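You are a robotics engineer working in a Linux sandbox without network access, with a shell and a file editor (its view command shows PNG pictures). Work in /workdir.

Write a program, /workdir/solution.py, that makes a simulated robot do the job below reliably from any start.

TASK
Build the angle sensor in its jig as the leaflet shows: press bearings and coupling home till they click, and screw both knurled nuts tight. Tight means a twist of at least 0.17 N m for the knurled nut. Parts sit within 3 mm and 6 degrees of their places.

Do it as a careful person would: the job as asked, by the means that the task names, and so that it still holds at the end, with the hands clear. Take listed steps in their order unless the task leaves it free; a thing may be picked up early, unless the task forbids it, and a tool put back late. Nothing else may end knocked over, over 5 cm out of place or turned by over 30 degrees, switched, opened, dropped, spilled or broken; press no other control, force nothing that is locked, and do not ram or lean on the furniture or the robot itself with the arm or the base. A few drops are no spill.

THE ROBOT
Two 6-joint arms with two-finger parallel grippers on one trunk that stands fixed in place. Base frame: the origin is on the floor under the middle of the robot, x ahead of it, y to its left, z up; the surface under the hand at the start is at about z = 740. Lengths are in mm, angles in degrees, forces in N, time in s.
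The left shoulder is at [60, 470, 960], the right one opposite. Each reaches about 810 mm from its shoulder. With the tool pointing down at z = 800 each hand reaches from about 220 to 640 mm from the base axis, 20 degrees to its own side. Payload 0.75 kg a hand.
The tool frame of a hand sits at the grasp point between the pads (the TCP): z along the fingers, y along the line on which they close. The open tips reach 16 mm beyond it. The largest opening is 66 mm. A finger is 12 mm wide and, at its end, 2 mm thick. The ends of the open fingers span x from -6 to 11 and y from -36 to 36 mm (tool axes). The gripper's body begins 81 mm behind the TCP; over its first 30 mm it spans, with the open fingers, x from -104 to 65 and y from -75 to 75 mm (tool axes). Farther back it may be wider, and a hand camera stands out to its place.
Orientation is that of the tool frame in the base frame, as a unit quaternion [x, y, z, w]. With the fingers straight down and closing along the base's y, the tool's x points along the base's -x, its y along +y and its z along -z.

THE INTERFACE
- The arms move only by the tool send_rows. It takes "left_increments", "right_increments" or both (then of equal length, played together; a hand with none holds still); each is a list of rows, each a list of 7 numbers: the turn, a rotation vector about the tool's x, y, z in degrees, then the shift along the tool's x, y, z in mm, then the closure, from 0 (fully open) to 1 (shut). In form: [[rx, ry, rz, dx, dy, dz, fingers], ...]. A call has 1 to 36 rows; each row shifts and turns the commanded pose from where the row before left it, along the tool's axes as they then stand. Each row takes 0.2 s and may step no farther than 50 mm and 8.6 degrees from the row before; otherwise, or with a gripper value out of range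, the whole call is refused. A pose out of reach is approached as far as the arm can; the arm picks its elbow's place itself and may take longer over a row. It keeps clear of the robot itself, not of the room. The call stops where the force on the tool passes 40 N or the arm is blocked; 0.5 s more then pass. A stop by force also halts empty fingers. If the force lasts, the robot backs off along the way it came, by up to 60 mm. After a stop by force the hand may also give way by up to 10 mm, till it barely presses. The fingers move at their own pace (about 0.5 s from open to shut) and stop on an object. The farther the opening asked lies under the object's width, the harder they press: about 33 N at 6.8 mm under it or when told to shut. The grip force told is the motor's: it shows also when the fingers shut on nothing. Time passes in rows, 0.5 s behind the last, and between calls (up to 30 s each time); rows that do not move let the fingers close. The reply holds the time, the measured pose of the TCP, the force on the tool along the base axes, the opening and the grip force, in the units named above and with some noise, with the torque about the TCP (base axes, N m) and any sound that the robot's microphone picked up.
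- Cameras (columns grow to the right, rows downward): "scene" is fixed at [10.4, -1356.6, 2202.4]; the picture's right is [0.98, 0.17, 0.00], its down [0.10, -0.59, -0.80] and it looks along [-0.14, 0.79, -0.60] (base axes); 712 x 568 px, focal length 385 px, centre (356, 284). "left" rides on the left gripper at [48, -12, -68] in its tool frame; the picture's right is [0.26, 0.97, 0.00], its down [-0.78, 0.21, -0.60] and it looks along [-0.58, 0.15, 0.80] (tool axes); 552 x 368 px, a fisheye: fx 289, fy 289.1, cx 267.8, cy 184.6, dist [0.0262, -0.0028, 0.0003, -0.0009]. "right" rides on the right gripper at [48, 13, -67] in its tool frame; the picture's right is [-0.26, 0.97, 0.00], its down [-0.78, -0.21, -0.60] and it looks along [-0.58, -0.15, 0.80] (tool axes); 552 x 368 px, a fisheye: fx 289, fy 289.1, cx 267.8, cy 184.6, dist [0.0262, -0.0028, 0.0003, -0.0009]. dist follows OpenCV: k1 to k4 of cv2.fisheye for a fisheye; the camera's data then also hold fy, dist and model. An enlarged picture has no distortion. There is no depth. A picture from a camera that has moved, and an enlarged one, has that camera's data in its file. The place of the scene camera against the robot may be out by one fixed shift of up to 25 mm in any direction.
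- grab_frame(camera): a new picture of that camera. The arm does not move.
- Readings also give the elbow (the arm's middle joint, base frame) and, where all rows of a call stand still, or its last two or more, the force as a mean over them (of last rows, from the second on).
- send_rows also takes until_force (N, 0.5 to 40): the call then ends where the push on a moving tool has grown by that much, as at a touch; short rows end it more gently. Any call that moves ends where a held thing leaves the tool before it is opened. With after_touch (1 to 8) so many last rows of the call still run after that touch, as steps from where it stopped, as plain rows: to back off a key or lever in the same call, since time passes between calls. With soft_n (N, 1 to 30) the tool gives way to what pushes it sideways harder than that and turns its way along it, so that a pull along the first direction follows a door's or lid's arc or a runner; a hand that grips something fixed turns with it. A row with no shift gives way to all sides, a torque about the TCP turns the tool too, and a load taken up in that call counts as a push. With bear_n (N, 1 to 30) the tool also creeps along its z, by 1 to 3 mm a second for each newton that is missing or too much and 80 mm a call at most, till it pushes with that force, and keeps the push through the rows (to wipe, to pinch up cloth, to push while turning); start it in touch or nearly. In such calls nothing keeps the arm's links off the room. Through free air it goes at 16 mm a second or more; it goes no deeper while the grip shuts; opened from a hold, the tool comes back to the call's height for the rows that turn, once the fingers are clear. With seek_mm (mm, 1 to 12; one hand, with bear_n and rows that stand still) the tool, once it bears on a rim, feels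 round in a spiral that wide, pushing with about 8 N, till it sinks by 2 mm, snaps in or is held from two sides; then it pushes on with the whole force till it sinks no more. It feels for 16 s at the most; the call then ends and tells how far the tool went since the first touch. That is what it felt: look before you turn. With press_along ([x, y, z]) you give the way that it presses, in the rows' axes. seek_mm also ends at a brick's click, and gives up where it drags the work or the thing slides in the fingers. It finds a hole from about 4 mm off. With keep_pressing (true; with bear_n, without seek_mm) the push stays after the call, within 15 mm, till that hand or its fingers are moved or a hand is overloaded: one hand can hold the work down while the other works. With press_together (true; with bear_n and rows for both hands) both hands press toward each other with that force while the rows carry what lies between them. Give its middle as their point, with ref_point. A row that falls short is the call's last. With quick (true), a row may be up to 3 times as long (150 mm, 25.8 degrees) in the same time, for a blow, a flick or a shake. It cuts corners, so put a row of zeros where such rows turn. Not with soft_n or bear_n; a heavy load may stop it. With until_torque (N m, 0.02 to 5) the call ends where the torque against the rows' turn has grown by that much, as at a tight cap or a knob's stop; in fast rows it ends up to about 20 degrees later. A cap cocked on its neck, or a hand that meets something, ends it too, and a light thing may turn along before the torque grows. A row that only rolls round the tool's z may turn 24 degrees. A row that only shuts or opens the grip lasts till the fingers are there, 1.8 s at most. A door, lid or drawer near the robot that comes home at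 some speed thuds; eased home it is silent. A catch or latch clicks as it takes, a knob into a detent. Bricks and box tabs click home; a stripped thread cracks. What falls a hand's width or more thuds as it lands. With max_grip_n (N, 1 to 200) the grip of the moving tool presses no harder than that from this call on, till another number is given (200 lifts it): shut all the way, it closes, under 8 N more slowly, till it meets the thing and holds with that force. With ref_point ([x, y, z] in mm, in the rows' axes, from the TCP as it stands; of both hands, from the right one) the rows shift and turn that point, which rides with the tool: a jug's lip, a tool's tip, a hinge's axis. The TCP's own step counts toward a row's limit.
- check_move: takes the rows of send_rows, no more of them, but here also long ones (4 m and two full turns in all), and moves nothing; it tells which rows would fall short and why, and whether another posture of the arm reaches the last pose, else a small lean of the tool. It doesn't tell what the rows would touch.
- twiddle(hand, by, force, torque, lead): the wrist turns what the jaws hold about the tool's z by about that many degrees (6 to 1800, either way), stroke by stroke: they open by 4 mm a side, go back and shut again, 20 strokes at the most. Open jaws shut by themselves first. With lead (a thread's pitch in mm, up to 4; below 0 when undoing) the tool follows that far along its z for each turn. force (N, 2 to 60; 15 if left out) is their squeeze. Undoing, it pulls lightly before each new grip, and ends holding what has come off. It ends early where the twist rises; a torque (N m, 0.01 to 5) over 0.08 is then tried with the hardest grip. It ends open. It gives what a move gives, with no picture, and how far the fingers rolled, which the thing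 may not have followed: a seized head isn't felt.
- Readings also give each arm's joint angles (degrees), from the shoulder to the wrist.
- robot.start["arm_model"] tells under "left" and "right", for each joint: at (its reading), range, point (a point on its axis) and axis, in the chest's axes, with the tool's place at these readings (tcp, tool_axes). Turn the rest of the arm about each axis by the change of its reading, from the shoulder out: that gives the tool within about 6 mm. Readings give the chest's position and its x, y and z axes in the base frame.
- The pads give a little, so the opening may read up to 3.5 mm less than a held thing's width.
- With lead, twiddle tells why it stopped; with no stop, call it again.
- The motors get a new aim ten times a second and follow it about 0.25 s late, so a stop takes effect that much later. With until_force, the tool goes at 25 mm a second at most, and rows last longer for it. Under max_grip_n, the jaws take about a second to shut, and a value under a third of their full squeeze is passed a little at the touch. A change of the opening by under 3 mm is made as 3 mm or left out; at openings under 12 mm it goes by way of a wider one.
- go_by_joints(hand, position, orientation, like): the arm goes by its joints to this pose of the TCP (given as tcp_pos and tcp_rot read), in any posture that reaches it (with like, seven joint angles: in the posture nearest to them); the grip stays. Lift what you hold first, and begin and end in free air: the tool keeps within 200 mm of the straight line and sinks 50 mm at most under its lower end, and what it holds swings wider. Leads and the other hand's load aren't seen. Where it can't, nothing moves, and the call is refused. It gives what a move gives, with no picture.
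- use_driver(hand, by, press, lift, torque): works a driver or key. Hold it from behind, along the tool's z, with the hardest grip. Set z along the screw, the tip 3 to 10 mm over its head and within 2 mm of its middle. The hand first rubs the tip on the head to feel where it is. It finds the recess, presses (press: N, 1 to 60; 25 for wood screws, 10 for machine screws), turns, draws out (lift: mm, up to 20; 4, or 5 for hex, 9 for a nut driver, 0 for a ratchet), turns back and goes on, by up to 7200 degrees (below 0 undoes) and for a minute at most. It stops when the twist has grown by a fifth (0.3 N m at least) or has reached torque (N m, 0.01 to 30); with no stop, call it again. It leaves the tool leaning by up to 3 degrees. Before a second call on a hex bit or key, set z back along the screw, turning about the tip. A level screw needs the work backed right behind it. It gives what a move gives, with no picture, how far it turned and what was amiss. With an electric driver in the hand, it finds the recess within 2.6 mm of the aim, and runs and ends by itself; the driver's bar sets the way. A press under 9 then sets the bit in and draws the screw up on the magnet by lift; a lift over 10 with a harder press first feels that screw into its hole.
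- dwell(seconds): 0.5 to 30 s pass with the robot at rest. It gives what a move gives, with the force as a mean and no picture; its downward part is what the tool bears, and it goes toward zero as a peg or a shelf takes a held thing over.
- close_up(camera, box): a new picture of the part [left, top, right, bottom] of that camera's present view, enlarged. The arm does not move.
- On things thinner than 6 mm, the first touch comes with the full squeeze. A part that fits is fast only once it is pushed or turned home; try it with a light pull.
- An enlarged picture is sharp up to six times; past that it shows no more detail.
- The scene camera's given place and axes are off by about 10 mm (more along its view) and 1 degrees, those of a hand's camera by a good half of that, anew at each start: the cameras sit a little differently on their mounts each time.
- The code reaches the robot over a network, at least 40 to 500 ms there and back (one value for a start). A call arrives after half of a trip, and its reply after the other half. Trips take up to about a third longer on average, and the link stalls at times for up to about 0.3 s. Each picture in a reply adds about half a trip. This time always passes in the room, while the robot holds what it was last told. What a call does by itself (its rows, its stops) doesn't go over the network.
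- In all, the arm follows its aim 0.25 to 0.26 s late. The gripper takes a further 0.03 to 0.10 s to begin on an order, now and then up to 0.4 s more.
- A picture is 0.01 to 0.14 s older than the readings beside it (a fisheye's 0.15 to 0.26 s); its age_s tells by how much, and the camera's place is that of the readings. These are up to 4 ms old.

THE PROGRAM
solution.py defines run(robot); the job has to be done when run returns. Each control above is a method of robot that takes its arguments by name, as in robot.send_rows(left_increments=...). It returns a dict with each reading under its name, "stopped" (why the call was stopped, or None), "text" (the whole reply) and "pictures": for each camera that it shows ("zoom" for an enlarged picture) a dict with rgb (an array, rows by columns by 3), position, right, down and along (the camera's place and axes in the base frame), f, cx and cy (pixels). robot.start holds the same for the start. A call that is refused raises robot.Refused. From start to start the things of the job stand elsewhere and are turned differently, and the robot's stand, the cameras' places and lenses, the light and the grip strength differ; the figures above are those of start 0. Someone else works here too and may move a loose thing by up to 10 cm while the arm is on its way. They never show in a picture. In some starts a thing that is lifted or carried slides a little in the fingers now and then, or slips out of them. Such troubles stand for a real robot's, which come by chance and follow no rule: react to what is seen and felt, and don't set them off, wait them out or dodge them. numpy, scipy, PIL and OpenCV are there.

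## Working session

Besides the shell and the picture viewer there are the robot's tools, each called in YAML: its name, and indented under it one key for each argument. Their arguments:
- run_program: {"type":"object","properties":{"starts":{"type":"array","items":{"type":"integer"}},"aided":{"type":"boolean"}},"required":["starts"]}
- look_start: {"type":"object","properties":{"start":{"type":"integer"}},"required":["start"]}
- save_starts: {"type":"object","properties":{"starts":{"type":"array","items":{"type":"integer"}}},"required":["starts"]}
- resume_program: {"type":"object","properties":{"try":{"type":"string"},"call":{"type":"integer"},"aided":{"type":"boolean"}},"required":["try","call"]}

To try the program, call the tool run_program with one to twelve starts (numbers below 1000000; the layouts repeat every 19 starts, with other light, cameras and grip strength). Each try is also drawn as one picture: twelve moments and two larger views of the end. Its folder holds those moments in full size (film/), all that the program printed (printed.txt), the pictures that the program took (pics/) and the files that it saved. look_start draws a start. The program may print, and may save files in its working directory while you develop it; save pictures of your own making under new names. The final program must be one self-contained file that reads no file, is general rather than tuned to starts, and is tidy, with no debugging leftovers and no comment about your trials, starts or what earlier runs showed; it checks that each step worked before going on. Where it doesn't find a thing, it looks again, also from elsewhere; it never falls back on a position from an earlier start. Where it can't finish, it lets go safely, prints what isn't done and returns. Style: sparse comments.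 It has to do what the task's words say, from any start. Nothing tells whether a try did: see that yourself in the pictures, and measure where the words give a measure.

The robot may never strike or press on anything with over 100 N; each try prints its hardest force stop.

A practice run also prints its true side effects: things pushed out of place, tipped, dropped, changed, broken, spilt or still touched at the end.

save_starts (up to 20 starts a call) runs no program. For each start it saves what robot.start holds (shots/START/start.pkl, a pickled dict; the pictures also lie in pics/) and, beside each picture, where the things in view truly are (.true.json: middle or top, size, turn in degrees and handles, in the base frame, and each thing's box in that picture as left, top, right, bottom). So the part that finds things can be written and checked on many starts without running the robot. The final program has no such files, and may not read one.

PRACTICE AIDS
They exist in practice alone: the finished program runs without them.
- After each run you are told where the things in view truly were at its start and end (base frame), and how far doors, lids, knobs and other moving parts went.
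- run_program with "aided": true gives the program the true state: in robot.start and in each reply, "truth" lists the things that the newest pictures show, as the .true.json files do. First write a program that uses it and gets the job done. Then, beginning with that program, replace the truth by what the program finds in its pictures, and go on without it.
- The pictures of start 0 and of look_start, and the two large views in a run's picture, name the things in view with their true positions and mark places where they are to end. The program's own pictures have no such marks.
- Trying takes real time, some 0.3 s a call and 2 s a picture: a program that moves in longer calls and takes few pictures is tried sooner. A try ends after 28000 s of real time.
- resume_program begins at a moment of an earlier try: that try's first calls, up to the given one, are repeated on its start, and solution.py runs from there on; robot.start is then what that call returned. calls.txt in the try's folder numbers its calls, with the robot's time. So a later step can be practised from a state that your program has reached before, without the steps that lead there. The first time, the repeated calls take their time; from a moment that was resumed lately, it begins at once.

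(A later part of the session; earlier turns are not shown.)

```bash
cd /workdir; cat task.py
```

```text
# Width where the fingers take it, height of the fingertips over its foot, and play of the open fingers.
GRIPS = {'bearing': (30, 3.5, 14), 'coil': (25.9, 15, 14), 'rotor': (9.7, 50, 14), 'collar': (18, 3, 14),
         'pillar': (16, 29, 14), 'bridge': (38, 8, 7), 'nut': (25.2, 6, 14), 'coupling': (24, 9, 14)}
TILTS = (30, 35, 40, 45)
TWO_WAY = ('bearing', 'coil', 'collar', 'pillar')
# The angles by which a fallen part can come to rest tipped.
TIPS = {'bearing': [90], 'coil': [90], 'rotor': [32.5, 60, 90], 'collar': [90], 'pillar': [90], 'bridge': [],
        'nut': [90, 180], 'coupling': [90, 180]}
TIDY, FALLEN = [2, 2, 0.2, 0.1, 0.1, 2], [3, 3, 1.5, 4, 4, 5]


class Part:
    """A part is 'loose', 'held', 'missing' or 'mounted'; T is its pose on the fixture named by frame."""

    def __init__(self, kind, tray, at):
        self.kind, self.shape, self.tray, self.frame, self.T = kind, SHAPES[kind], tray, tray, pose(at)
        self.width, self.low, self.play = GRIPS[kind]
        self.state, self.doubt, self.colour, self.leads = 'loose', TIDY, None, []
        self.points = np.r_[self.shape.edges(np.array([999.0, 0, 0]))[0], np.zeros((1, 3))]
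        self.height = self.points[:, 2].max()

    def resting(self, tip):
        """Its pose on a flat top when tipped by this angle, with its middle over the origin."""
        T = tipped(tip) @ up(-self.height / 2)
        return up(-apply(T, self.points)[:, 2].min()) @ T

    def sits(self, at):
        """Whether it sits on the plate at this place."""
        off = self.T[:3, 3] - at
        return self.frame == 'plate' and np.hypot(*off[:2]) < 3 and off[2] < 2.2 and self.T[2, 2] > np.cos(np.radians(5))


class Bench:
    """What stands where, as the hands' cameras show it."""

    def __init__(self, robot):
        self.robot = robot
        self.left, self.right = Hand(robot, 'left', 'coil tray'), Hand(robot, 'right', 'kit tray')
        self.parts = [Part(kind, tray, at) for tray, items in TRAYS.items() for kind, at in items]

    def standing(self, frame, but=None):
        return [p for p in self.parts if p.frame == frame and p.state in ('loose', 'mounted') and p is not but]

    def things(self, frame, but=None):
        return [(SHAPES[frame], np.eye(4))] + [(p.shape, p.T) for p in self.standing(frame, but)]

    def around(self, hand, but=None):
        """All that stands in a hand's half of the bench, in the base frame."""
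        return ([(s, hand.place(frame) @ T) for frame in hand.places for s, T in self.things(frame, but)]
                + [(SHAPES['jig'], hand.place('plate')), (SHAPES['bench'], up(TABLE_Z))])

    def where(self, hand, part):
        return hand.place(part.frame) @ part.T

    def ground(self, hand, P):
        """Height of what lies under these points."""
        z = np.full(len(P), TABLE_Z)
        for name, frame, top in (hand.tray, hand.tray, TRAY_Z), ('jig', 'plate', JIG_Z), ('plate', 'plate', PLATE_Z):
            z[(np.abs(apply(inv(hand.place(frame)), P)[:, :2]) < HALF_SIZE[name]).all(1)] = top
        return z

    def sight(self, hand, view, frame, but=None):
        hiding = [(but.shape, but.T)] if but and but.frame == frame and but.state != 'held' else []
        return hand.sight([view], frame, self.things(frame, but), hiding=hiding)

    def look(self, hand, but=None):
        """Takes a picture of the plate and of what the hand holds."""
        for _ in range(3):
            view = hand.snap()
            if hand.load:
                if hand.gap < 3:
                    raise Trouble('a part has slipped out of the fingers')
                hand.see_load(view)
            if self.sight(hand, view, 'plate', but):
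                return view
            hand.loosen('plate', 2, 1)
        raise Trouble('the plate does not look as it should')

    def colour(self, hand, view, coil, T):
        """The colour of the flanges of a coil at T, or None if too little of them shows."""
        W, a = hand.world_in(view), np.arange(24) * np.pi / 12
        rings = [np.c_[r * np.cos(a), r * np.sin(a), z + 0 * a] for r, z in ((9, 26), (9, 0), (13, 24), (13, 2))]
        P = apply(W @ T, np.concatenate(rings))
        things = [(s, W @ B) for s, B in self.around(hand, coil) + [(coil.shape, T)]] + hand.blockers()
        P = P[view.inside(view.project(P)) & ~hidden(np.zeros(3), P, things, -0.15)]
        if len(P) < 15:
            return None
        r, g, b = np.median(view.sample(view.project(P)[None])[0], 0)
        print('  colour', r, g, b)  # DEV
        return 'blue' if b > r else 'yellow' if g - b > 0.45 * (r - b) else 'red'

    def survey(self, hand):
        """Finds the camera's seat, the hand's tray and the plate, and learns the arm's errors."""
        s = hand.sign
        for x, y, heading in (410, 280, -10), (450, 330, 0), (380, 240, -25), (470, 250, -15):
            hand.jump(tool_pose((x, y * s, 1020), heading * s, 0))
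            hand.move(tool_pose((x, y * s, 1015), heading * s, 0))
            tray_view = hand.snap()
            if hand.find_mount(tray_view) > 0.3 and hand.scan(
                    tray_view, hand.tray, self.things(hand.tray), (540, 280 * s, TRAY_Z), (170, 130)):
                break
        else:
            raise Trouble('the %s cannot be found' % hand.tray)
        for x, y, z, heading in (430, 110, 950, -44), (450, 40, 960, -20), (400, 80, 1000, -30):
            hand.move(tool_pose((x, y * s, z), heading * s, 15))
            if hand.scan(hand.snap(), 'plate', self.things('plate'), (540, 0, PLATE_Z), (60, 60)):
                break
        else:
            raise Trouble('the stator plate cannot be found')
        for part in self.standing(hand.tray):
            if part.kind == 'coil':
                part.colour = self.colour(hand, tray_view, part, self.where(hand, part))
        for x, y, heading in (-70, 10, -10), (-20, 70, -80):
            hand.move(tool_pose(hand.place('plate')[:3, 3] + (x, y * s, 125), heading * s, 35))
            self.look(hand)

    def candidates(self, hand, view, part, near, tip):
        """The likeliest poses in a picture of a part that rests, tipped by this angle, somewhere near a point."""
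        W, things, rest, found = hand.world_in(view), [(part.shape, np.eye(4))], part.resting(tip), []
        taken = np.array([self.where(hand, p)[:3, 3] for frame in hand.places for p in self.standing(frame, part)] + [[0, 0, 0]])
        yaws = (range(0, 180, 3) if part.kind == 'bridge' else [0] if tip % 180 == 0
                else range(0, 180 if part.kind in TWO_WAY else 360, 10))
        fine, tiles = np.arange(-17.5, 18, 2.5), np.arange(-150, 151, 37.5)
        for tile in lattice(tiles, tiles, [0]):
            spots = near + tile + lattice(fine, fine, [0])
            spots[:, 2] = self.ground(hand, spots)
            spots = spots[np.linalg.norm((spots[:, None] - taken)[..., :2], axis=-1).min(1) > 15]
            best = []
            for yaw in yaws if len(spots) else ():
                middle = spots.mean(0)
                P, way = outline(view, things, W @ yawed(middle, yaw) @ rest, (), 100)
                if P is None:
                    break
                score = likeness(view, P + ((spots - middle) @ W[:3, :3].T)[:, None], way)
                best.append((score.max(), yawed(spots[score.argmax()], yaw) @ rest))
            found += sorted(best, key=lambda f: -f[0])[:2]
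        return [T for _, T in sorted(found, key=lambda f: -f[0])[:8]]

    def spot(self, hand, view, part, near):
        """Looks for a missing part in one picture."""
        others, fits = self.around(hand, part), []
        guesses = [self.where(hand, part)]
        for tip in [0] + TIPS[part.kind]:
            guesses += self.candidates(hand, view, part, near, tip)
        for guess in guesses:
            T, share = hand.see(view, part.shape, guess, FALLEN, others, 5)
            if part.kind != 'coil' or part.colour in (None, self.colour(hand, view, part, T)):
                fits.append((share, T))
        share, T = max(fits + [(0, None)], key=lambda f: f[0])
        print('found', part.kind, share, T is not None and (T[:3, 3], T[:3, 2]))  # DEV
        if share < 0.42:
            return False
        part.frame = min(hand.places, key=lambda name: np.linalg.norm(hand.place(name)[:3, 3] - T[:3, 3]))
        part.T, part.state, part.doubt = inv(hand.place(part.frame)) @ T, 'loose', FALLEN
        return True

    def find(self, hand, part):
        """Searches for a missing part from one place after another."""
        leads, shoulder = [self.where(hand, part)[:3, 3]] + part.leads, hand.chain.points[1]
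        shifts = [(0, 0), (-70, 0), (0, 80), (0, -80), (70, 0)] + [
            (180 * np.cos(a), 180 * np.sin(a)) for a in np.arange(8) * np.pi / 4]
        for shift in shifts:
            for lead in leads:
                near = lead + (*shift, 0)
                way = np.array([near[0], hand.sign * max(hand.sign * near[1], -40)]) - shoulder[:2]
                far = np.linalg.norm(way)
                above = pose((*(shoulder[:2] + way / far * np.clip(far, 330, 640)), 890))
                heading = np.degrees(np.arctan2(way[1], way[0]))
                hand.closure = 0.0
                hand.travel(above @ grasp_pose(heading, 30, 0), SAFE_Z)
                view = hand.snap()
                if not any([self.sight(hand, view, frame, part) for frame in hand.places]):
                    hand.scan(view, hand.tray, self.things(hand.tray), hand.place(hand.tray)[:3, 3], (120, 120))
                if self.spot(hand, view, part, near):
                    return
        raise Lost('the %s cannot be found' % part.kind)


class Job(Bench):
    def __init__(self, robot):
        super().__init__(robot)
        self.busy = None

    def park(self, hand):
        hand.travel(tool_pose((400, 290 * hand.sign, 960), -15 * hand.sign, 15), SAFE_Z + 15)

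    def use(self, hand):
        """Clears the middle of the bench for this hand."""
        if self.busy not in (None, hand):
            self.park(self.busy)
        self.busy = hand
        return hand

    def plan(self, hand, part, at, rise):
        """The grasp that leaves most room both where a part is and at its seat, after its merit."""
        things, options, here = self.around(hand, part), [], self.where(hand, part)
        upright = here[2, 2] > 0.95
        allowed = np.ones((len(HEADINGS),) * 2, bool)
        if part.kind == 'bridge':
            allowed = ((HEADINGS[:, None] - HEADINGS) % 180 == 0) & (np.abs(np.sin(np.radians(HEADINGS))) < 0.8)
        flips = [np.eye(4)] + [up(part.height) @ tipped(180)] * (part.kind in TWO_WAY and not upright)
        for tilt in TILTS:
            grasp = grasp_pose(0, tilt, part.low, 1 if upright else 4)
            give = merits(hand, hand.place('plate') @ pose(at), grasp, part.width + 5, things, rise)
            for flip in flips:
                take = merits(hand, here @ flip, grasp, part.width + part.play, things)[:, None]
                score = np.where(allowed, np.minimum(take, give) + 0.2 * (take + give), -99).max(1)
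                options.append((score.max(), flip, spin(HEADINGS[score.argmax()]) @ grasp))
        score, flip, grasp = max(options, key=lambda o: o[0])
        part.T = part.T @ flip
        print('plan', part.kind, '%.2f' % score, self.where(hand, part)[:3, 3], (self.where(hand, part) @ grasp)[:3, 2])  # DEV
        return score, grasp

    def pick(self, hand, part, grasp, colour):
        """Takes a part and lifts it."""
        hand.closure = hand.closure_for(part.width + part.play)
        hand.travel(up(45) @ self.where(hand, part) @ grasp, SAFE_Z)
        for height in (14, 0):
            view = hand.snap()
            self.sight(hand, view, part.frame, part)
            T, share = hand.see(view, part.shape, self.where(hand, part), part.doubt, self.around(hand, part))
            if share < 0.36:
                part.state = 'missing'
                raise Trouble('the %s is not where it was' % part.kind)
            part.T = inv(hand.place(part.frame)) @ T
            if part.kind == 'coil':
                part.colour = self.colour(hand, view, part, T) or colour
                if part.colour != colour:
                    raise Trouble('this coil is %s' % part.colour)
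            hand.move(up(height) @ T @ grasp, 7 + height)
        hand.settle(T @ grasp, 1.3, 1.0, point=CORNER)
        show(hand, 'down', T @ grasp)  # DEV
        hand.grip(-9)
        show(hand, 'shut', T @ grasp)  # DEV
        if abs(hand.gap - part.width + 1.8) > 2.5:
            hand.grip(part.width + part.play)
            part.state = 'missing'
            raise Trouble('the fingers missed the %s' % part.kind)
        held = inv(hand.tool) @ T
        held[1, 3] -= apply(held, (0, 0, part.low))[1]
        hand.load, part.state, part.leads = (part.shape, held), 'held', []
        hand.move(up(15) @ hand.tool, 5, learn=0)
        hand.see_load(hand.snap())

    def over(self, hand, seat, z):
        """The tool's pose that holds the load upright over its seat, with its foot at height z."""
        return hand.place('plate') @ up(z - seat[2, 3]) @ seat @ inv(hand.load[1])

    def foot(self, hand):
        return (inv(hand.place('plate')) @ hand.tool @ hand.load[1])[:3, 3]

    def transport(self, hand, goal):
        """Takes the load to this pose, over all that stands on the bench."""
        T = goal @ inv(hand.load[1])
        hand.travel(T, max(SAFE_Z, 848 + T[2, 3] - goal[2, 3]))

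    def put_down(self, hand, part):
        """Stands the load on a free patch of the tray or the bench."""
        things, grasp, tray = self.around(hand), inv(hand.load[1]), hand.place(hand.tray)
        spots = apply(tray, lattice(np.arange(-180, 181, 20), np.arange(-180, 181, 20), [0]))
        spots = spots[np.argsort(np.linalg.norm(spots - (470, 260 * hand.sign, 0), axis=1))]
        spots[:, 2], headings = self.ground(hand, spots), HEADINGS[::3]
        for spot in spots:
            fits = [h for h in headings if np.ptp(self.ground(hand, apply(yawed(spot, h), part.points * 1.2))) == 0
                    and clearance(apply(yawed(spot, h), part.points), things) > 20]
            scores = merits(hand, pose(spot), grasp, part.width + part.play, things, headings=fits)
            if fits and scores.max() > 3:
                goal = yawed(spot, fits[scores.argmax()])
                break
        else:
            raise Lost('no room to put down the %s' % part.kind)
        self.transport(hand, up(12) @ goal)
        view = hand.snap()
        hand.see_load(view)
        self.sight(hand, view, hand.tray)
        for depth in (0.5, 1.5, 3):
            hand.move(up(-depth) @ goal @ inv(hand.load[1]), 4, learn=0)
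            if (hand.tool @ hand.load[1])[2, 3] < goal[2, 3] + 0.7:
                break
        part.frame, part.T = hand.tray, inv(hand.place(hand.tray)) @ hand.tool @ hand.load[1]
        hand.grip(part.width + part.play)
        hand.load, part.state, part.doubt = None, 'loose', FALLEN
        hand.move(up(30) @ hand.tool, 8, learn=0)

    def carry(self, hand, part, at, top):
        """Brings the load over its seat, turned as suits the way it sits in the fingers. Gives the seat."""
        headings = np.array([0, 180]) if part.kind == 'bridge' else HEADINGS
        for _ in range(3):
            scores = merits(hand, hand.place('plate') @ pose(at) @ up(1.2), inv(hand.load[1]), part.width + 5,
                            self.around(hand), top - at[2] + 20, headings)
            print('  seat merit %.2f' % scores.max())  # DEV
            if scores.max() < 0.5:
                break
            seat = yawed(at, headings[scores.argmax()])
            self.transport(hand, hand.place('plate') @ up(top + 20 - at[2]) @ seat)
            self.look(hand)
            if self.has_room(hand, part, seat):
                return seat
        self.put_down(hand, part)
        raise Trouble('the %s has to be taken anew' % part.kind)

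    def has_room(self, hand, part, seat):
        return merit(hand, self.over(hand, seat, seat[2, 3] + 1.2), hand_points(part.width + 3), self.around(hand), 0) > 0

    def lower(self, hand, seat, z, enough):
        """Lowers the load toward height z, a little harder each time, till it is no higher than enough."""
        extra, back = 0, (hand.chain.points[1] - hand.tool[:3, 3]) * [1, 1, 0]
        for _ in range(4):
            hand.move(pose(0.35 * extra * back / np.linalg.norm(back)) @ self.over(hand, seat, z - extra), 4, learn=0)
            foot = self.foot(hand)
            print('  lower to %.1f extra %.1f' % (z, extra), foot - [*seat[:2, 3], 0], 'F', hand.force)  # DEV
            if foot[2] < enough:
                return True
            if foot[2] - z + extra > 7.5:
                break
            extra += min(foot[2] - z, 2)
        return False

    def enter(self, hand, part, seat, mouth):
        """Brings the load past a height at which it has to slip onto or into something."""
        for _ in range(6):
            hand.move(self.over(hand, seat, mouth + 5), 10)
            self.look(hand)
            if not self.has_room(hand, part, seat):
                raise Trouble('the %s has slid in the fingers' % part.kind)
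            hand.settle(self.over(hand, seat, mouth + 5), 0.5, 2, point=hand.load[1][:3, 3])
            print('  hover', self.foot(hand) - [*seat[:2, 3], 0], hand.reply['clock'])  # DEV
            inside = max(mouth - 4, seat[2, 3])
            if self.lower(hand, seat, inside, inside + 1.5):
                return
            hand.loosen('plate', 0.3, 0.2)
        raise Trouble('the %s would not go in' % part.kind)

    def push(self, hand, goal, point):
        """Pushes straight down with a point of the tool, harder and harder, till something clicks."""
        for force in (6, 12, 18, 23, 27, 31, 34):
            if hand.clicked or np.linalg.norm(hand.force) > 35:
                break
            last, aim = hand.aim, hand.bearing_down(hand.joints_for(goal()), force, point)
            hand.send([last + (aim - last) * t for t in (0.5, 1, 1, 1)])
            show(hand, 'push %d' % force, goal())  # DEV

    def insert(self, hand, part, seat, mouths):
        z = seat[2, 3]
        for mouth in mouths:
            self.enter(hand, part, seat, mouth)
        if part.kind == 'coupling':
            self.push(hand, lambda: self.over(hand, seat, self.foot(hand)[2] - 0.5), hand.load[1][:3, 3])
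            if hand.clicked:
                return
            hand.move(self.over(hand, seat, mouths[0]), 4, learn=0)
        else:
            for _ in range(4):
                if self.foot(hand)[2] < z + 1.2 or self.lower(hand, seat, z, z + 1.2):
                    return
                self.enter(hand, part, seat, self.foot(hand)[2])
        raise Trouble('the %s would not go home' % part.kind)

    def release(self, hand, part, seat, top):
        """Lets go of the load on its seat and sees that it sits there."""
        clear = up(max(top - seat[2, 3], 20)) @ self.over(hand, seat, seat[2, 3])
        hand.grip(part.width + 5)
        hand.load, part.state, part.frame, part.T = None, 'missing', 'plate', seat
        for each in self.left, self.right:
            each.loosen('plate', 0.5, 0.3)
        hand.move(clear, 6, learn=0)
        self.inspect(hand, part, seat, top)

    def inspect(self, hand, part, seat, top):
        view, others = self.look(hand, part), self.around(hand, part)
        fits = [hand.see(view, part.shape, hand.place('plate') @ up(h) @ seat, [1, 1, 1.5, 3, 3, 2], others, 6)
                for h in np.arange(0, top - seat[2, 3] + 3, 4)]
        T, share = max([(fits[0][0], fits[0][1] + 0.08)] + fits[1:], key=lambda f: f[1])
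        print('INSPECT', part.kind, '%.2f' % share, untwist(inv(hand.place('plate') @ seat) @ T), [(t['centre'], t['tilt']) for t in hand.reply.get('truth', []) if part.kind in t['name'] and np.hypot(*(np.array(t['centre'][:2]) - (540, 0) - seat[:2, 3])) < 10])  # DEV
        if share < 0.3:
            raise Trouble('the %s is not on its seat' % part.kind)
        part.state, part.T, part.doubt = 'loose', inv(hand.place('plate')) @ T, FALLEN

    def recover(self, hand, trouble):
        print('Once more, since', trouble)
        if hand.aim is None:
            hand.regain()
        for part in self.parts:
            if part.state == 'held' and abs(hand.gap - part.width) > 8:
                hand.load, part.state, part.leads = None, 'missing', [hand.tool[:3, 3]]
        tell(self, hand)  # DEV

    def persist(self, hand, action, *args):
        """Repeats an action, from wherever things stand, till it works."""
        for _ in range(8):
            try:
                return action(hand, *args)
            except Trouble as trouble:
                self.recover(hand, trouble)
        raise Lost('it went wrong too often')

    def attempt(self, hand, kind, at, mouths, colour):
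        parts = [p for p in self.parts if p.kind == kind and p.state != 'mounted']
        parts = [p for p in parts if p.colour == colour] or [p for p in parts if p.colour is None] or parts
        for part in parts:
            if part.state == 'missing':
                self.find(hand, part)
            if part.state == 'loose' and part.sits(at):
                return part
        part = next((p for p in parts if p.state == 'held'), None)
        if not part:
            parts = [p for p in parts if p.doubt == FALLEN] or parts
            plans = [(*self.plan(hand, p, at, mouths[0] - at[2] + 20), p) for p in parts]
            score, grasp, part = max(plans, key=lambda o: o[0])
            if score < 0:
                raise Lost('there is no way to take the %s' % kind)
            hand.clicked = False
            self.pick(hand, part, grasp, colour)
        seat = self.carry(hand, part, at, mouths[0])
        self.insert(hand, part, seat, mouths)
        self.release(hand, part, seat, mouths[0])
        if not part.sits(at):
            raise Trouble('the %s does not sit right' % kind)
        return part

    def mount(self, kind, at, mouths, colour=None):
        """Puts a part on the plate; mouths are the heights at which it has to find its way."""
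        print('== MOUNT', kind, colour, self.busy.reply['clock'], self.robot.base + len(self.robot.log) - 1)  # DEV
        hand = self.use(self.left if kind in dict(TRAYS[self.left.tray]) else self.right)
        part = self.persist(hand, self.attempt, kind, at, mouths, colour)
        part.state, part.T = 'mounted', pose(at)
        return hand, part

    def press(self, hand, part, gap):
        """Presses a bearing with both fingertips till it clicks."""
        face, things = pose(part.T[:3, 3] + (0, 0, part.height)), self.around(hand)
        _, tilt, heading = max((m, t, h) for t in TILTS for h, m in zip(
            HEADINGS, merits(hand, hand.place('plate') @ face, grasp_pose(0, t, 2.5), gap, things, 20)))
        print('press', _, tilt, heading)  # DEV

        def tips(height):
            return hand.place('plate') @ face @ grasp_pose(heading, tilt, height)

        hand.grip(gap)
        hand.move(tips(22))
        hand.move(tips(5), 8)
        self.look(hand)
        hand.settle(tips(5), 0.7, 2, point=CORNER)
        hand.move(tips(-1), 3, learn=0)
        show(hand, 'touch', tips(0))  # DEV
        self.push(hand, lambda: tips(-0.5), CORNER)
        hand.move(tips(15), 5, learn=0)
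        hand.loosen('plate', 0.5, 0.3)
        if not hand.clicked:
            raise Trouble('the bearing has not clicked')

    def fit_bearing(self, home, mouths, gap):
        hand, part = self.mount('bearing', (0, 0, home + 1), mouths)
        if not hand.clicked:
            self.persist(hand, self.press, part, gap)
        part.T[2, 3] = home

    def fit_nut(self, stud):
        _, nut = self.mount('nut', (*stud, 55.6), [59.3])
        hand = self.use(self.left if stud[1] > 0 else self.right)
        keep(self.robot, self, 'nut%d' % (stud[1] > 0))  # DEV
        self.persist(hand, self.screw, nut, 50)

    def arc(self, hand, nut, seat):
        """The tilt and the headings, clockwise, of the longest stroke round a nut."""
        place, options = hand.place('plate') @ pose((*nut.T[:2, 3], seat)), []
        for tilt in TILTS:
            free = merits(hand, place, grasp_pose(0, tilt, nut.low), nut.width + 9, self.around(hand, nut), 30) > 1.5
            for run in np.split(HEADINGS, np.flatnonzero(~free)):
                options.append((min(len(run[1:]), 25), -abs(tilt - 34), tilt, run[1:]))
        _, _, tilt, run = max(options, key=lambda o: o[:2])
        if len(run) < 7:
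            raise Lost('no room to turn a nut')
        print('arc', tilt, run)  # DEV
        return tilt, run.mean() + np.linspace(0.5, -0.5, 16) * min(np.ptp(run), 120)

    def screw(self, hand, nut, seat):
        """Turns a nut down its stud, stroke by stroke, till the twist shows that it is tight."""
        tilt, arc = self.arc(hand, nut, seat)
        shut, wide = 1.0, hand.closure_for(nut.width + 9)

        def fingers_at(heading, lift=0):
            return hand.place('plate') @ pose(nut.T[:3, 3] + (0, 0, lift)) @ grasp_pose(heading, tilt, nut.low)

        def sweep(headings, closure, lift, learn):
            path = [hand.q] * (1 + (closure != hand.closure))
            for heading in headings:
                path.append(hand.joints_for(fingers_at(heading, lift), path[-1]))
            hand.follow(path[1:], learn, [closure] * (len(path) - 1))

        def measure():
            view = self.look(hand)
            T, share = hand.see(view, nut.shape, self.where(hand, nut), [0.4, 0.4, 1.5, 1, 1, 1], self.around(hand, nut))
            print('  nut z', nut.T[2, 3], (inv(hand.place('plate')) @ T)[2, 3])  # DEV
            nut.T[2, 3] = (inv(hand.place('plate')) @ T)[2, 3]

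        def yaw():  # DEV
            return [t['yaw'] for t in hand.reply.get('truth', []) if 'nut' in t['name'] and t['centre'][1] * hand.sign > 0 and t['centre'][2] > 790]  # DEV

        hand.closure = wide
        hand.travel(fingers_at(arc[0], 25), SAFE_Z)
        measure()
        hand.move(fingers_at(arc[0]), 7)
        hand.settle(fingers_at(arc[0]), 1, 1.5, point=CORNER)
        for stroke in range(40):
            if stroke % 3 == 0 or nut.T[2, 3] < seat + 0.9:
                measure()
            for leg in np.split(arc[1:], 5 if nut.T[2, 3] < seat + 0.8 else 1):
                sweep(leg, shut, -1, 0)
                print('  leg', stroke, '%.0f z %.2f' % (leg[-1], nut.T[2, 3]), hand.torque, hand.gap, untwist(hand.tool @ inv(fingers_at(leg[-1])), apply(hand.tool, CORNER)), yaw())  # DEV
                if hand.torque[2] > 0.2:
                    break
            else:
                nut.T[2, 3] = max(nut.T[2, 3] - np.ptp(arc) / 360, seat)
                sweep(arc[-2::-1], wide, 0, 0.3)
                hand.loosen('plate', 0.3, 0.2)
                continue
            hand.grip(nut.width + 9)
            short = arc.mean() + np.linspace(8, -8, 5)
            for closure in (wide, shut, shut, wide):
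                sweep(np.linspace(leg[-1], short[0], 3 + int(abs(leg[-1] - short[0]) / 8)), wide, 0, 0.3)
                hand.loosen('plate', 0.3, 0.2)
                measure()
                hand.settle(fingers_at(short[0]), 1, 1.5, point=CORNER)
                sweep(short[1:], closure, -1, 0)
                print('  short', closure, hand.torque, hand.gap, untwist(hand.tool @ inv(fingers_at(short[-1])), apply(hand.tool, CORNER)), yaw(), 'heard' in hand.reply['text'], hand.reply[hand.side + '_gripper_force'])  # DEV
                leg = short
                hand.grip(nut.width + 9)
            hand.move(fingers_at(leg[-1], 25), 6, learn=0)
            nut.T[2, 3] = seat
            return
        raise Trouble('a nut would not get tight')

    def steps(self):
        coils = [(5, 'red'), (0, 'yellow'), (4, 'blue'), (1, 'blue'), (3, 'yellow'), (2, 'red')]
        return [
            ('first bearing', self.fit_bearing, 0, [4], 20),
            *[(colour + ' coil', self.mount, 'coil', (*POLES[k], 0), [30], colour) for k, colour in coils],
            ('rotor', self.mount, 'rotor', (0, 0, 2), [9]),
            ('collar', self.mount, 'collar', (0, 0, 31), [72]),
            *[('pillar', self.mount, 'pillar', (*stud, 0), [59.3]) for stud in STUDS],
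            ('bridge', self.mount, 'bridge', (0, 0, 42), [72, 59.3]),
            ('second bearing', self.fit_bearing, 50, [72, 54], 22),
            *[('nut', self.fit_nut, stud) for stud in STUDS],
            ('coupling', self.mount, 'coupling', (0, 0, 62), [72]),
        ]
```

```bash
cd /workdir; cat arm.py hand.py plan.py parts.py
```

```text
class Trouble(Exception):
    """A step did not work and can be tried again."""


class Lost(Exception):
    """The job cannot go on."""


def tool_pose(p, heading, tilt):
    """The tool leaning by tilt from straight down, its fingers pointing toward heading."""
    return pose(p, rot([0, 0, np.radians(heading)]) @ np.diag([-1.0, 1, -1]) @ rot([0, -np.radians(tilt), 0]))


def between(A, B, step=30.0, turn=6.0):
    """Evenly spaced poses on the straight way from A (left out) to B."""
    shift, spin = B[:3, 3] - A[:3, 3], rotvec(B[:3, :3] @ A[:3, :3].T)
    n = max(1, int(np.ceil(max(np.linalg.norm(shift) / step, np.degrees(np.linalg.norm(spin)) / turn))))
    return [pose(A[:3, 3] + shift * t, rot(spin * t) @ A[:3, :3]) for t in np.arange(1, n + 1) / n]


class Chain:
    """Kinematics of one arm in the base frame."""
    USED = [0, 1, 3, 4, 5, 6]
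    STIFFNESS = np.array([155, 300, 300, 40, 155, 40]) * 1000.0

    def __init__(self, start, side):
        model = start['arm_model'][side]
        chest = pose(start['chest position'], Rot.from_matrix(np.array(start['chest axes']).T).as_matrix())
        self.rest, self.range = np.radians(model['at'])[self.USED], np.radians(model['range'])[self.USED]
        self.points = apply(chest, model['point'])[self.USED]
        axes = (np.array(model['axis']) @ chest[:3, :3].T)[self.USED]
        self.axes = axes / np.linalg.norm(axes, axis=1)[:, None]
        self.tip = chest @ pose(model['tcp'], Rot.from_matrix(np.array(model['tool_axes']).T).as_matrix())

    def links(self, q):
        """Tool pose, Jacobian and joint places."""
        T, P, A = np.eye(4), np.zeros((6, 3)), np.zeros((6, 3))
        for i, (p, a, d) in enumerate(zip(self.points, self.axes, q - self.rest)):
            P[i], A[i], R = apply(T, p), T[:3, :3] @ a, rot(a * d)
            T = T @ pose(p - R @ p, R)
        T = T @ self.tip
        return T, np.vstack([np.cross(A, T[:3, 3] - P).T, A.T]), P

    def fk(self, q):
        return self.links(q)[0]

    def ik(self, T, q):
        q, scale = np.array(q, float), np.array([1, 1, 1, 200, 200, 200])
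        for _ in range(40):
            F, J, _ = self.links(q)
            miss = scale * np.r_[T[:3, 3] - F[:3, 3], rotvec(T[:3, :3] @ F[:3, :3].T)]
            if np.abs(miss).max() < 1e-3:
                break
            J = J * scale[:, None]
            step = np.linalg.solve(J.T @ J + np.eye(6), J.T @ miss)
            q += step * min(1, 0.4 / np.abs(step).max())
        return q

    def play(self, q):
        """How far each joint's aim has to lie off the joint before it moves down or up."""
        T, _, P = self.links(q)
        elbow, wrist, tip = (np.hypot(*(p - P[1])[:2]) / 1000 for p in (P[2], P[4], T[:3, 3]))
        upper, fore, hand = elbow + wrist + tip / 2, wrist + tip / 2 - 1.5 * elbow, tip - wrist
        low = [-0.17, -0.723 - 2.027 * upper, -0.213 - 1.091 * fore, -0.205, -0.224 - 1.432 * hand, -0.018]
        high = [0.148, 0.212 - 0.582 * upper, 0.842 - 1.706 * fore, 0.053, 0.13 - 1.432 * hand, 0.225]
        return np.radians(low), np.radians(high)


class Arm:
    """One soft arm: keeps track of its aim and leads its joints through their friction."""

    def __init__(self, robot, side):
        self.robot, self.side, self.chain = robot, side, Chain(robot.start, side)
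        self.closure, self.aim, self.bias, self.clicked = 0.0, None, np.zeros(6), False
        self.read(robot.start)

    def read(self, reply):
        self.reply, side = reply, self.side
        self.tcp = pose(reply[side + '_tcp_pos'], Rot.from_quat(reply[side + '_tcp_rot']).as_matrix())
        self.q = self.chain.ik(self.tcp, np.radians(reply[side + '_joint angles'])[Chain.USED])
        self.gap = reply[side + '_grip_width']
        self.force = np.array(reply.get(side + '_mean force', reply[side + '_contact_force']))
        self.torque = np.array(reply[side + '_torque'])
        self.clicked |= 'snap' in reply['text']

    def jump(self, T):
        """Goes to a pose through free air, which also makes the aim known."""
        self.read(self.robot.go_by_joints(hand=self.side, position=T[:3, 3].tolist(),
                                          orientation=Rot.from_matrix(T[:3, :3]).as_quat().tolist()))
        self.aim, self.bias = self.chain.ik(T, self.q), np.zeros(6)

    def send(self, aims, closures=None):
        rows, T = [], self.chain.fk(self.aim)
        for aim, closure in zip(aims, closures or [self.closure] * len(aims)):
            for U in between(T, self.chain.fk(aim), 48, 8.4):
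                D, T = inv(T) @ U, U
                rows.append(np.r_[np.degrees(rotvec(D[:3, :3])), D[:3, 3], closure].round(6).tolist())
            self.aim, self.closure = aim, closure
        for i in range(0, len(rows), 36):
            self.play_rows(rows[i:i + 36])

    def play_rows(self, rows):
        self.read(self.robot.send_rows(**{self.side + '_increments': rows}))
        if self.reply['stopped']:
            self.aim = None
            raise Trouble(self.reply['stopped'])

    def regain(self):
        """After a stop: rises straight into free air and makes the aim known again."""
        self.read(self.robot.dwell(seconds=1))
        step = self.tcp[:3, :3].T @ (0, 0, 7)
        rows = [[0, 0, 0, *step.tolist(), self.closure]] * 9
        self.read(self.robot.send_rows(**{self.side + '_increments': rows}))
        self.jump(pose((0, 0, 25)) @ self.tcp)

    def follow(self, path, learn=0.5, closures=None):
        """Moves through these joint angles."""
        aims, lean = [], np.zeros(6)
        for last, q in zip([self.q] + path, path):
            low, high = self.chain.play(q)
            lean = np.clip(lean + (q - last) / np.radians(0.04), -1, 1)
            lead = self.bias + (high + low) / 2 + lean * (high - low) / 2
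            aims += [q + lead] if aims else [last + lead, q + lead]
        self.send(aims + aims[-1:], closures and closures[:1] + closures + closures[-1:])
        self.bias += learn * (path[-1] - self.q).clip(-0.01, 0.01)

    def bearing_down(self, q, force, point):
        """The aim under which a point of the tool pushes straight down and not along the surface."""
        T, J, _ = self.chain.links(q)
        push = np.array([0, 0, -force])
        bend = J.T @ np.r_[push, np.cross(T[:3, :3] @ point, push)] / Chain.STIFFNESS
        low, high = self.chain.play(q)
        return q + self.bias + (high + low) / 2 + np.clip(bend / 0.004, -1, 1) * (high - low) / 2 + bend

    def relax(self):
        """The aim under which no joint pulls either way."""
        return self.q + self.bias + np.mean(self.chain.play(self.q), 0)
def hull_points(corners, spacing):
    """Points spread over the surface of a convex body."""
    corners, points = np.array(corners, float), []
    for a, b, c in corners[ConvexHull(corners).simplices]:
        n = int(max(np.linalg.norm(b - a), np.linalg.norm(c - a)) / spacing * 2) + 1
        points += [a + ((b - a) * i + (c - a) * j) / n for i in range(n + 1) for j in range(n + 1 - i)]
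    points = np.r_[corners, points]
    return points[np.unique(np.rint(points / spacing), axis=0, return_index=True)[1]]


FINGER_POINTS = np.r_[
    hull_points([(x, y, z) for z, xs, ys in ((16, (-1.4, 8.5), (0, 2)), (-14, (-12, 17), (3, 15)))
                 for x in xs for y in ys], 2.2),
    hull_points([(x, y, z) for z, xs, ys in ((-14, (-12, 17), (3, 15)), (-48, (-28, 30), (6, 25)),
                                             (-73, (-20, 20), (6, 30))) for x in xs for y in ys], 5)]
BODY_POINTS = np.r_[hull_points(lattice((-20, 18), (-75, 75), (-73, -100)), 9),
                    hull_points(lattice((18, 64), (-26, 26), (-56, -100)), 6)]


def hand_points(gap):
    finger = FINGER_POINTS + [0, gap / 2, 0]
    return np.r_[finger, finger * [1, -1, 1], BODY_POINTS]


def clearance(points, things):
    return min([99] + [shape.distance(apply(inv(T), points)) for shape, T in things])


class Hand(Arm):
    """An arm with its camera. It learns how its readings err from the fixtures that it sees."""
    DOUBT = [1.5, 0.7, 0.7, 3.5, 1.5, 3] + [0.7, 0.7, 0.7, 0.25, 0.25, 0.2]
    DRIFT = np.array([0.35, 0.35, 0.35, 0.15, 0.15, 0.15])
    PLACE = np.array([30, 30, 3, 0.4, 0.4, 10])

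    def __init__(self, robot, side, tray):
        super().__init__(robot, side)
        self.tray, self.sign = tray, 1 if side == 'left' else -1
        self.slots, self.places = {tray: slice(18, 24), 'plate': slice(24, 30)}, {}
        self.x, self.cov = np.zeros(30), np.diag(np.r_[self.DOUBT, self.DRIFT, self.PLACE, self.PLACE] ** 2)
        self.mount = inv(self.tcp) @ View(robot.start['pictures'][side]).read
        self.in_camera, self.last_look, self.load = inv(self.mount), self.tcp, None

    def tool_at(self, q, x=None):
        x = self.x if x is None else x
        return self.chain.fk(q + np.radians(x[:6])) @ twist(x[6:12] + x[12:18])

    @property
    def tool(self):
        return self.tool_at(self.q)

    def joints_for(self, T, seed=None):
        offset = np.radians(self.x[:6])
        seed = self.q if seed is None else seed
        return self.chain.ik(T @ inv(twist(self.x[6:12] + self.x[12:18])), seed + offset) - offset

    def posture(self, T):
        """Joint angles for a pose, elbow up and wrist bent down, and how comfortable they are (under 0: not)."""
        shoulder, wrist = self.chain.points[1], apply(T, (0, 0, -200))
        way = wrist - shoulder
        reach = np.linalg.norm(way)
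        if reach > 600:
            return None, (585 - reach) / 2
        q = np.array([-self.sign * np.arctan2(way[1], way[0]), 0.4, 1.5, 0, 1, 0])
        for _ in range(6):
            _, J, P = self.chain.links(q)
            q[:3] += np.linalg.solve(np.cross(J[3:, :3].T, P[4] - P[:3]).T, wrist - P[4]).clip(-0.6, 0.6)
        F, J, P = self.chain.links(q)
        fore, across = (P[4] - P[3]) / np.linalg.norm(P[4] - P[3]), J[3:, 4]
        bend = np.cross(fore, T[:3, 2])
        q[3] = np.arctan2(np.cross(across, bend) @ J[3:, 3], across @ bend)
        q[4] = np.arccos(fore @ T[:3, 2])
        F, J, _ = self.chain.links(q)
        q[5] = rotvec(T[:3, :3] @ F[:3, :3].T) @ J[3:, 5]
        q = self.joints_for(T, q)
        room = np.degrees(np.minimum(q - self.chain.range[:, 0], self.chain.range[:, 1] - q)).min() - 6
        return q, min((585 - reach) / 2, np.degrees(q[4]) - 18, room, 125 - abs(np.degrees(q[3])))

    def line(self, T, step=25.0, turn=6.0, start=None):
        path = [self.q if start is None else start]
        for U in between(self.tool_at(path[0]), T, step, turn):
            path.append(self.joints_for(U, path[-1]))
        return path[1:]

    def move(self, T, step=25.0, learn=0.5):
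        self.follow(self.line(T, step), learn)

    def travel(self, T, height):
        """Rises to a height, swings over by the joints, and comes down to T."""
        here, over = self.tool, T.copy()
        here[2, 3], over[2, 3] = max(here[2, 3], height), max(T[2, 3], height)
        path = self.line(here)
        start, end = path[-1], self.joints_for(over, self.posture(T)[0])
        n = int(max(np.abs(end - start).max() / 0.1, np.linalg.norm((over - here)[:3, 3]) / 35)) + 1
        for t in np.arange(1, n + 1) / n:
            q = start + t * (end - start)
            U = self.tool_at(q)
            U[2, 3] = max(U[2, 3], height)
            path.append(self.joints_for(U, q))
        self.follow(path + self.line(T, 20, start=end))

    def settle(self, T, across=0.6, along=1.0, tries=6, point=(0, 0, 0)):
        """Nudges a point of the tool to where T puts it."""
        for _ in range(tries):
            miss = apply(self.tool, point) - apply(T, point)
            if np.hypot(*miss[:2]) < across and abs(miss[2]) < along:
                return True
            self.move(T)
        return False

    def closure_for(self, gap):
        return float(np.clip((65.9 - gap) / 66.7, 0, 1))

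    def grip(self, gap):
        self.send([self.relax()] * 4, [self.closure_for(gap)] * 4)

    def snap(self):
        self.read(self.robot.dwell(seconds=0.5))
        view = View(self.robot.grab_frame(camera=self.side)['pictures'][self.side])
        view.q = self.q
        return view

    def blockers(self, load=True):
        own = fingers(self.gap) + ([self.load] if load and self.load else [])
        return [(shape, self.in_camera @ T) for shape, T in own]

    def find_mount(self, view):
        """Finds where the camera truly sits, from the picture of the open fingers."""
        things, T = fingers(self.gap), inv(self.mount)
        shifts = lattice(np.arange(-14, 14.1, 0.8), np.arange(-14, 14.1, 0.8), np.arange(-21, 22, 3))
        guesses = search(view, things, T, np.tile(np.eye(3), (len(shifts), 1, 1)), shifts, count=150)
        fits = [fit([view], things, G, [8, 8, 8, 0.7, 0.7, 0.7], self.mount[:3, 3], reach=10, prior=T) for G in guesses]
        self.in_camera, share, _ = max(fits, key=lambda f: f[1])
        return share

    def world_in(self, view):
        return self.in_camera @ inv(self.tool_at(view.q))

    def place(self, name, x=None):
        return self.places[name] @ twist((self.x if x is None else x)[self.slots[name]])

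    def scan(self, view, name, things, middle, span):
        """Searches a picture for a fixture that stands anywhere near middle."""
        T = self.world_in(view) @ pose(middle)
        grid = lattice(np.arange(-span[0], span[0] + 1, 7), np.arange(-span[1], span[1] + 1, 7), np.arange(-180, 180, 5))
        turns = T[:3, :3] @ Rot.from_euler('z', grid[:, 2:], degrees=True).as_matrix() @ T[:3, :3].T
        shifts = apply(T, grid * [1, 1, 0]) - turns @ T[:3, 3]
        fits = [fit([view], things, G, [10, 10, 10, 3, 3, 5], blockers=self.blockers(), reach=10)
                for G in search(view.halved(), things, T, turns, shifts, keep=8, count=200)]
        T, share, _ = max(fits, key=lambda f: f[1])
        if share < 0.45:
            return False
        W, slot = inv(self.world_in(view)) @ T, self.slots[name]
        yaw = np.degrees(np.arctan2(W[1, 0], W[0, 0]))
        if name == 'plate' and abs(yaw) > 90:
            T, yaw = T @ yawed((0, 0, 0), 180), yaw + 180
        self.places[name] = yawed((W[0, 3], W[1, 3], middle[2]), yaw)
        self.x[slot], self.cov[slot], self.cov[:, slot] = 0, 0, 0
        self.cov[slot, slot] = np.diag(self.PLACE ** 2)
        return self.sight([view], name, things, T) > 0

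    def sight(self, views, name, things, guess=None, hiding=()):
        """Corrects the arm's model and a fixture's place from pictures. Gives the share of edges found, or 0."""
        q, here = views[0].q, self.chain.fk(views[0].q)
        keep = np.ones(30)
        keep[12:18] = np.exp(-np.linalg.norm(untwist(inv(self.last_look) @ here) * [1, 1, 1, 3, 3, 3]) / 100 - 0.02)
        self.x, self.cov, self.last_look = self.x * keep, self.cov * np.outer(keep, keep), here
        self.cov[12:18, 12:18] += np.diag(self.DRIFT ** 2 * (1 - keep[12:18] ** 2))

        def expect(x):
            return self.in_camera @ inv(self.tool_at(q, x)) @ self.place(name, x)

        prior = expect(self.x)
        J = np.array([untwist(inv(prior) @ expect(self.x + step)) * 100 for step in np.eye(30) / 100]).T
        S = J @ self.cov @ J.T
        blockers = self.blockers() + [(shape, prior @ B) for shape, B in hiding]
        guesses = [prior if guess is None else guess]
        if guess is None and np.trace(S[:3, :3]) > 4:
            guesses += swing(views[0], things, prior, blockers, 40, 3)
        T, share, left = max((fit(views, things, G, S, blockers=blockers, reach=6, prior=prior) for G in guesses),
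                             key=lambda f: f[1])
        change = untwist(inv(prior) @ T)
        odd = change @ np.linalg.solve(S, change)
        print('  sight %s share %.2f odd %.1f' % (name, share, odd), change, np.sqrt(np.diag(left)))  # DEV
        self.robot.note(things=things, T=T, blockers=blockers)  # DEV
        if share < 0.4 or odd > 60:
            return 0
        gain = self.cov @ J.T @ np.linalg.inv(S)
        self.x = self.x + gain @ change
        self.cov = self.cov - gain @ (S - left) @ gain.T
        return share

    def loosen(self, name, shift, turn):
        """Allows for a fixture having been nudged."""
        slot = self.slots[name]
        self.cov[slot, slot] += np.diag(np.array([shift, shift, 0, 0, 0, turn]) ** 2.0)

    def see(self, view, shape, T, spread, others=(), reach=8):
        """Refines a thing's pose in the room. Gives the pose and the share of its edges that were found."""
        W, things = self.world_in(view), [(shape, np.eye(4))]
        blockers = self.blockers() + [(s, W @ B) for s, B in others]
        axes = np.kron(np.eye(2), T[:3, :3])
        found, share, left = fit([view], things, W @ T, axes.T @ np.diag(np.square(spread)) @ axes, blockers=blockers, reach=reach)
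        self.robot.note(things=things, T=found, blockers=blockers)  # DEV
        print('  see share %.2f' % share, untwist(inv(W @ T) @ found), np.sqrt(np.diag(left)))  # DEV
        return inv(W) @ found, share

    def see_load(self, view):
        """Refines how the load sits in the fingers, which it may have slid in. Gives the share of edges found."""
        (shape, held), blockers = self.load, self.blockers(False)
        things, T, centre = [(shape, np.eye(4))], self.in_camera @ held, apply(inv(held), CORNER)
        found, share, left = fit([view], things, T, [1.5, 1.5, 1.5, 4, 4, 2], centre, blockers)
        if share < 0.5:
            slides = lattice(np.arange(-12, 12.1, 1.5), [0], np.arange(-12, 15.1, 1.5), [0], np.arange(-28, 29, 4), [0])
            moves = self.in_camera @ np.array([twist(x, CORNER) for x in slides]) @ inv(self.in_camera)
            for G in search(view, things, T, moves[:, :3, :3], moves[:, :3, 3], blockers, 5, 150):
                other = fit([view], things, G, [1.5, 1.5, 1.5, 4, 4, 3], centre, blockers, 6)
                if other[1] > share + 0.03:
                    found, share, left = other
        self.robot.note(things=things, T=found, blockers=blockers)  # DEV
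        print('  load share %.2f' % share, untwist(inv(T) @ found), np.sqrt(np.diag(left)))  # DEV
        if share > 0.3:
            self.load = shape, inv(self.in_camera) @ found
        return share
CORNER = np.array([8.5, 0, 16])
SAFE_Z = 885.0
HEADINGS = np.arange(-180, 180, 5)


def up(height):
    return pose((0, 0, height))


def spin(angle):
    return yawed((0, 0, 0), angle)


def tipped(angle):
    return pose(R=rot([0, np.radians(angle), 0]))


def grasp_pose(heading, tilt, low, back=1.0):
    """The tool's pose round an upright part, with the fingers' lowest corner low above the part's foot."""
    T = tool_pose((0, 0, 0), 0, tilt)
    T[:3, 3] = (-back, 0, low) - T[:3, :3] @ CORNER
    return spin(heading) @ T


def merit(hand, T, points, things, rise):
    """How well a pose suits the arm and how much room it leaves round the hand; under 0 it won't do."""
    comfort = hand.posture(T)[1]
    if comfort > 0:
        comfort = min(comfort, hand.posture(up(rise) @ T)[1] + 4)
    if comfort <= 0:
        return comfort - 20
    room = clearance(apply(T, points), things)
    return room if room < 0 else min(room, comfort / 2, 5) + 0.3 * min(room, 8) + 0.1 * min(comfort, 25)


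def merits(hand, place, grasp, gap, things, rise=45, headings=HEADINGS):
    """The merits of a grasp that is turned round the axis of a part at place."""
    points = hand_points(gap)
    return np.array([merit(hand, place @ spin(h) @ grasp, points, things, rise) for h in headings])
# Heights are measured from a fixture's working face: the top of a tray or of the stator plate.
TABLE_Z, TRAY_Z, JIG_Z, PLATE_Z = 740.0, 746.0, 748.0, 760.0
HALF_SIZE = {'coil tray': (105, 110), 'kit tray': (115, 120), 'plate': (56, 78), 'jig': (78, 100)}
POLES = [(36 * np.cos(a), 36 * np.sin(a)) for a in np.radians(np.arange(0, 360, 60))]
STUDS = [(0.0, 64.0), (0.0, -64.0)]


def finger_shape(side):
    flip = np.array([1, side, 1])
    a, b = np.array([8.49, 0.11, 16]), np.array([-1.4, 0, 15.76])
    inner, outer, back = np.array([[17.32, 4.89, -30], [17.58, 22.1, -30], [-17.63, 4.45, -30]])
    apex, thick = np.array([2.2, 1.87, -1.7]), np.array([0, 1.51, 0])
    s = Shape()
    for p, q, n in ((a, b, 14), (a, inner, 50), (a + thick, a + thick + 0.8 * (outer - a - thick), 40),
                    (b, back, 50), (apex, (-7.78, 4.59, -30), 25), (apex, (7.8, 4.68, -30), 25)):
        s.line(p * flip, q * flip, n)
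    s.solid(np.array([a, b, a + thick, b + thick, inner, outer, back, back + [0, 17, 0]]) * flip)
    root = ((17.5, -36), (25, -41), (29.5, -47.6), (27, -54), (20, -58), (-27, -55), (-28, -47), (-21, -30), (16, -30))
    return s.solid(np.array([(x, y, z) for x, z in root for y in (6.5, 25)]) * flip)


FINGERS = {side: finger_shape(side) for side in (-1, 1)}


def fingers(gap):
    return [(shape, pose((0, side * gap / 2, 0))) for side, shape in FINGERS.items()]


def slab(a, b, low, chamfer):
    s = Shape().box((-a, -b, low), (a, b, -chamfer))
    s.box((chamfer - a, chamfer - b, -chamfer), (a - chamfer, b - chamfer, 0), edges=False)
    corners = [((a - chamfer) * i, (b - chamfer) * j, 0) for i, j in ((1, 1), (1, -1), (-1, -1), (-1, 1))]
    for p, q in zip(corners, corners[1:] + corners[:1]):
        s.line(p, q, 50)
    return s


def plate_shape():
    s = slab(*HALF_SIZE['plate'], -12, 1.5)
    for at in POLES:
        s.turned([(4.86, 0), (4.86, 27.7), (3.45, 30)], at)
    for at in STUDS:
        s.turned([(2.8, 0), (2.8, 57.8), (2, 59.3)], at, rims=(0, 2))
    return s.turned([(18.95, 0), (18.95, 4)]).circle(16.14, 4)


def kit_tray_shape():
    s = slab(*HALF_SIZE['kit tray'], -6, 1).turned([(13, 0), (13, 10)], (5, 70), rims=(0,))
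    for y in (-85, -30):
        s.turned([(2, 0), (2, 10)], (5, y), rims=())
    return s


def bridge_shape():
    s = Shape().box((-19.8, -78, 0), (19.8, 78, 8)).turned([(19, 8), (19, 12)]).circle(16.1, 12).circle(6.5, 8)
    for at in STUDS:
        s.circle(3.75, 8, at)
    return s


SHAPES = {
    'coil': Shape().turned([(12.95, 0), (12.95, 4), (12.5, 4), (12.5, 22), (12.95, 22), (12.95, 26)],
                           rims=(0, 1, 4, 5)).circle(5.33, 26).circle(5.33, 0),
    'bearing': Shape().turned([(15, 0.65), (15, 8.35), (14.3, 9)]).circle(11.87, 9).circle(7.85, 9).circle(5.04, 9),
    'nut': Shape().turned([(6, 0), (6, 4), (12.6, 4), (12.6, 14)], rims=(0, 2, 3)).circle(3.2, 14),
    'collar': Shape().turned([(9, 0), (9, 10)]).circle(6.05, 10).circle(6.05, 0),
    'pillar': Shape().turned([(8, 0), (8, 42)]).circle(4.5, 42).circle(3.4, 40.8).circle(4.5, 0),
    'coupling': Shape().turned([(12, 0), (12, 19), (11, 20), (5, 20), (5, 25), (4, 26)]),
    'rotor': Shape().turned([(4.85, 0), (4.85, 10), (20.55, 10), (20.55, 28), (19.55, 29), (4.85, 29), (4.85, 68.5),
                             (3.8, 70)], rims=(2, 3, 4, 5, 6, 7)),
    'bridge': bridge_shape(),
    'plate': plate_shape(),
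    'coil tray': slab(*HALF_SIZE['coil tray'], -6, 1),
    'kit tray': kit_tray_shape(),
    'jig': Shape().box((-78, -100, -20), (78, 100, -12), False).box((-64, -86, -12), (64, 86, -2), False),
    'bench': Shape().box((-2000, -2000, -50), (2000, 2000, 0), False),
}
TRAYS = {
    'coil tray': [('coil', (x, y, 0)) for x in (-58, 4) for y in (-68, 0, 68)]
    + [('bearing', (68, y, 0)) for y in (-40, 40)],
    'kit tray': [('nut', (-65, -88, 0)), ('nut', (-65, -32, 0)), ('collar', (-65, 20, 0)), ('coupling', (-65, 78, 0)),
                 ('pillar', (5, -85, 0)), ('pillar', (5, -30, 0)), ('rotor', (5, 70, 3)), ('bridge', (75, 0, 0))],
}
```

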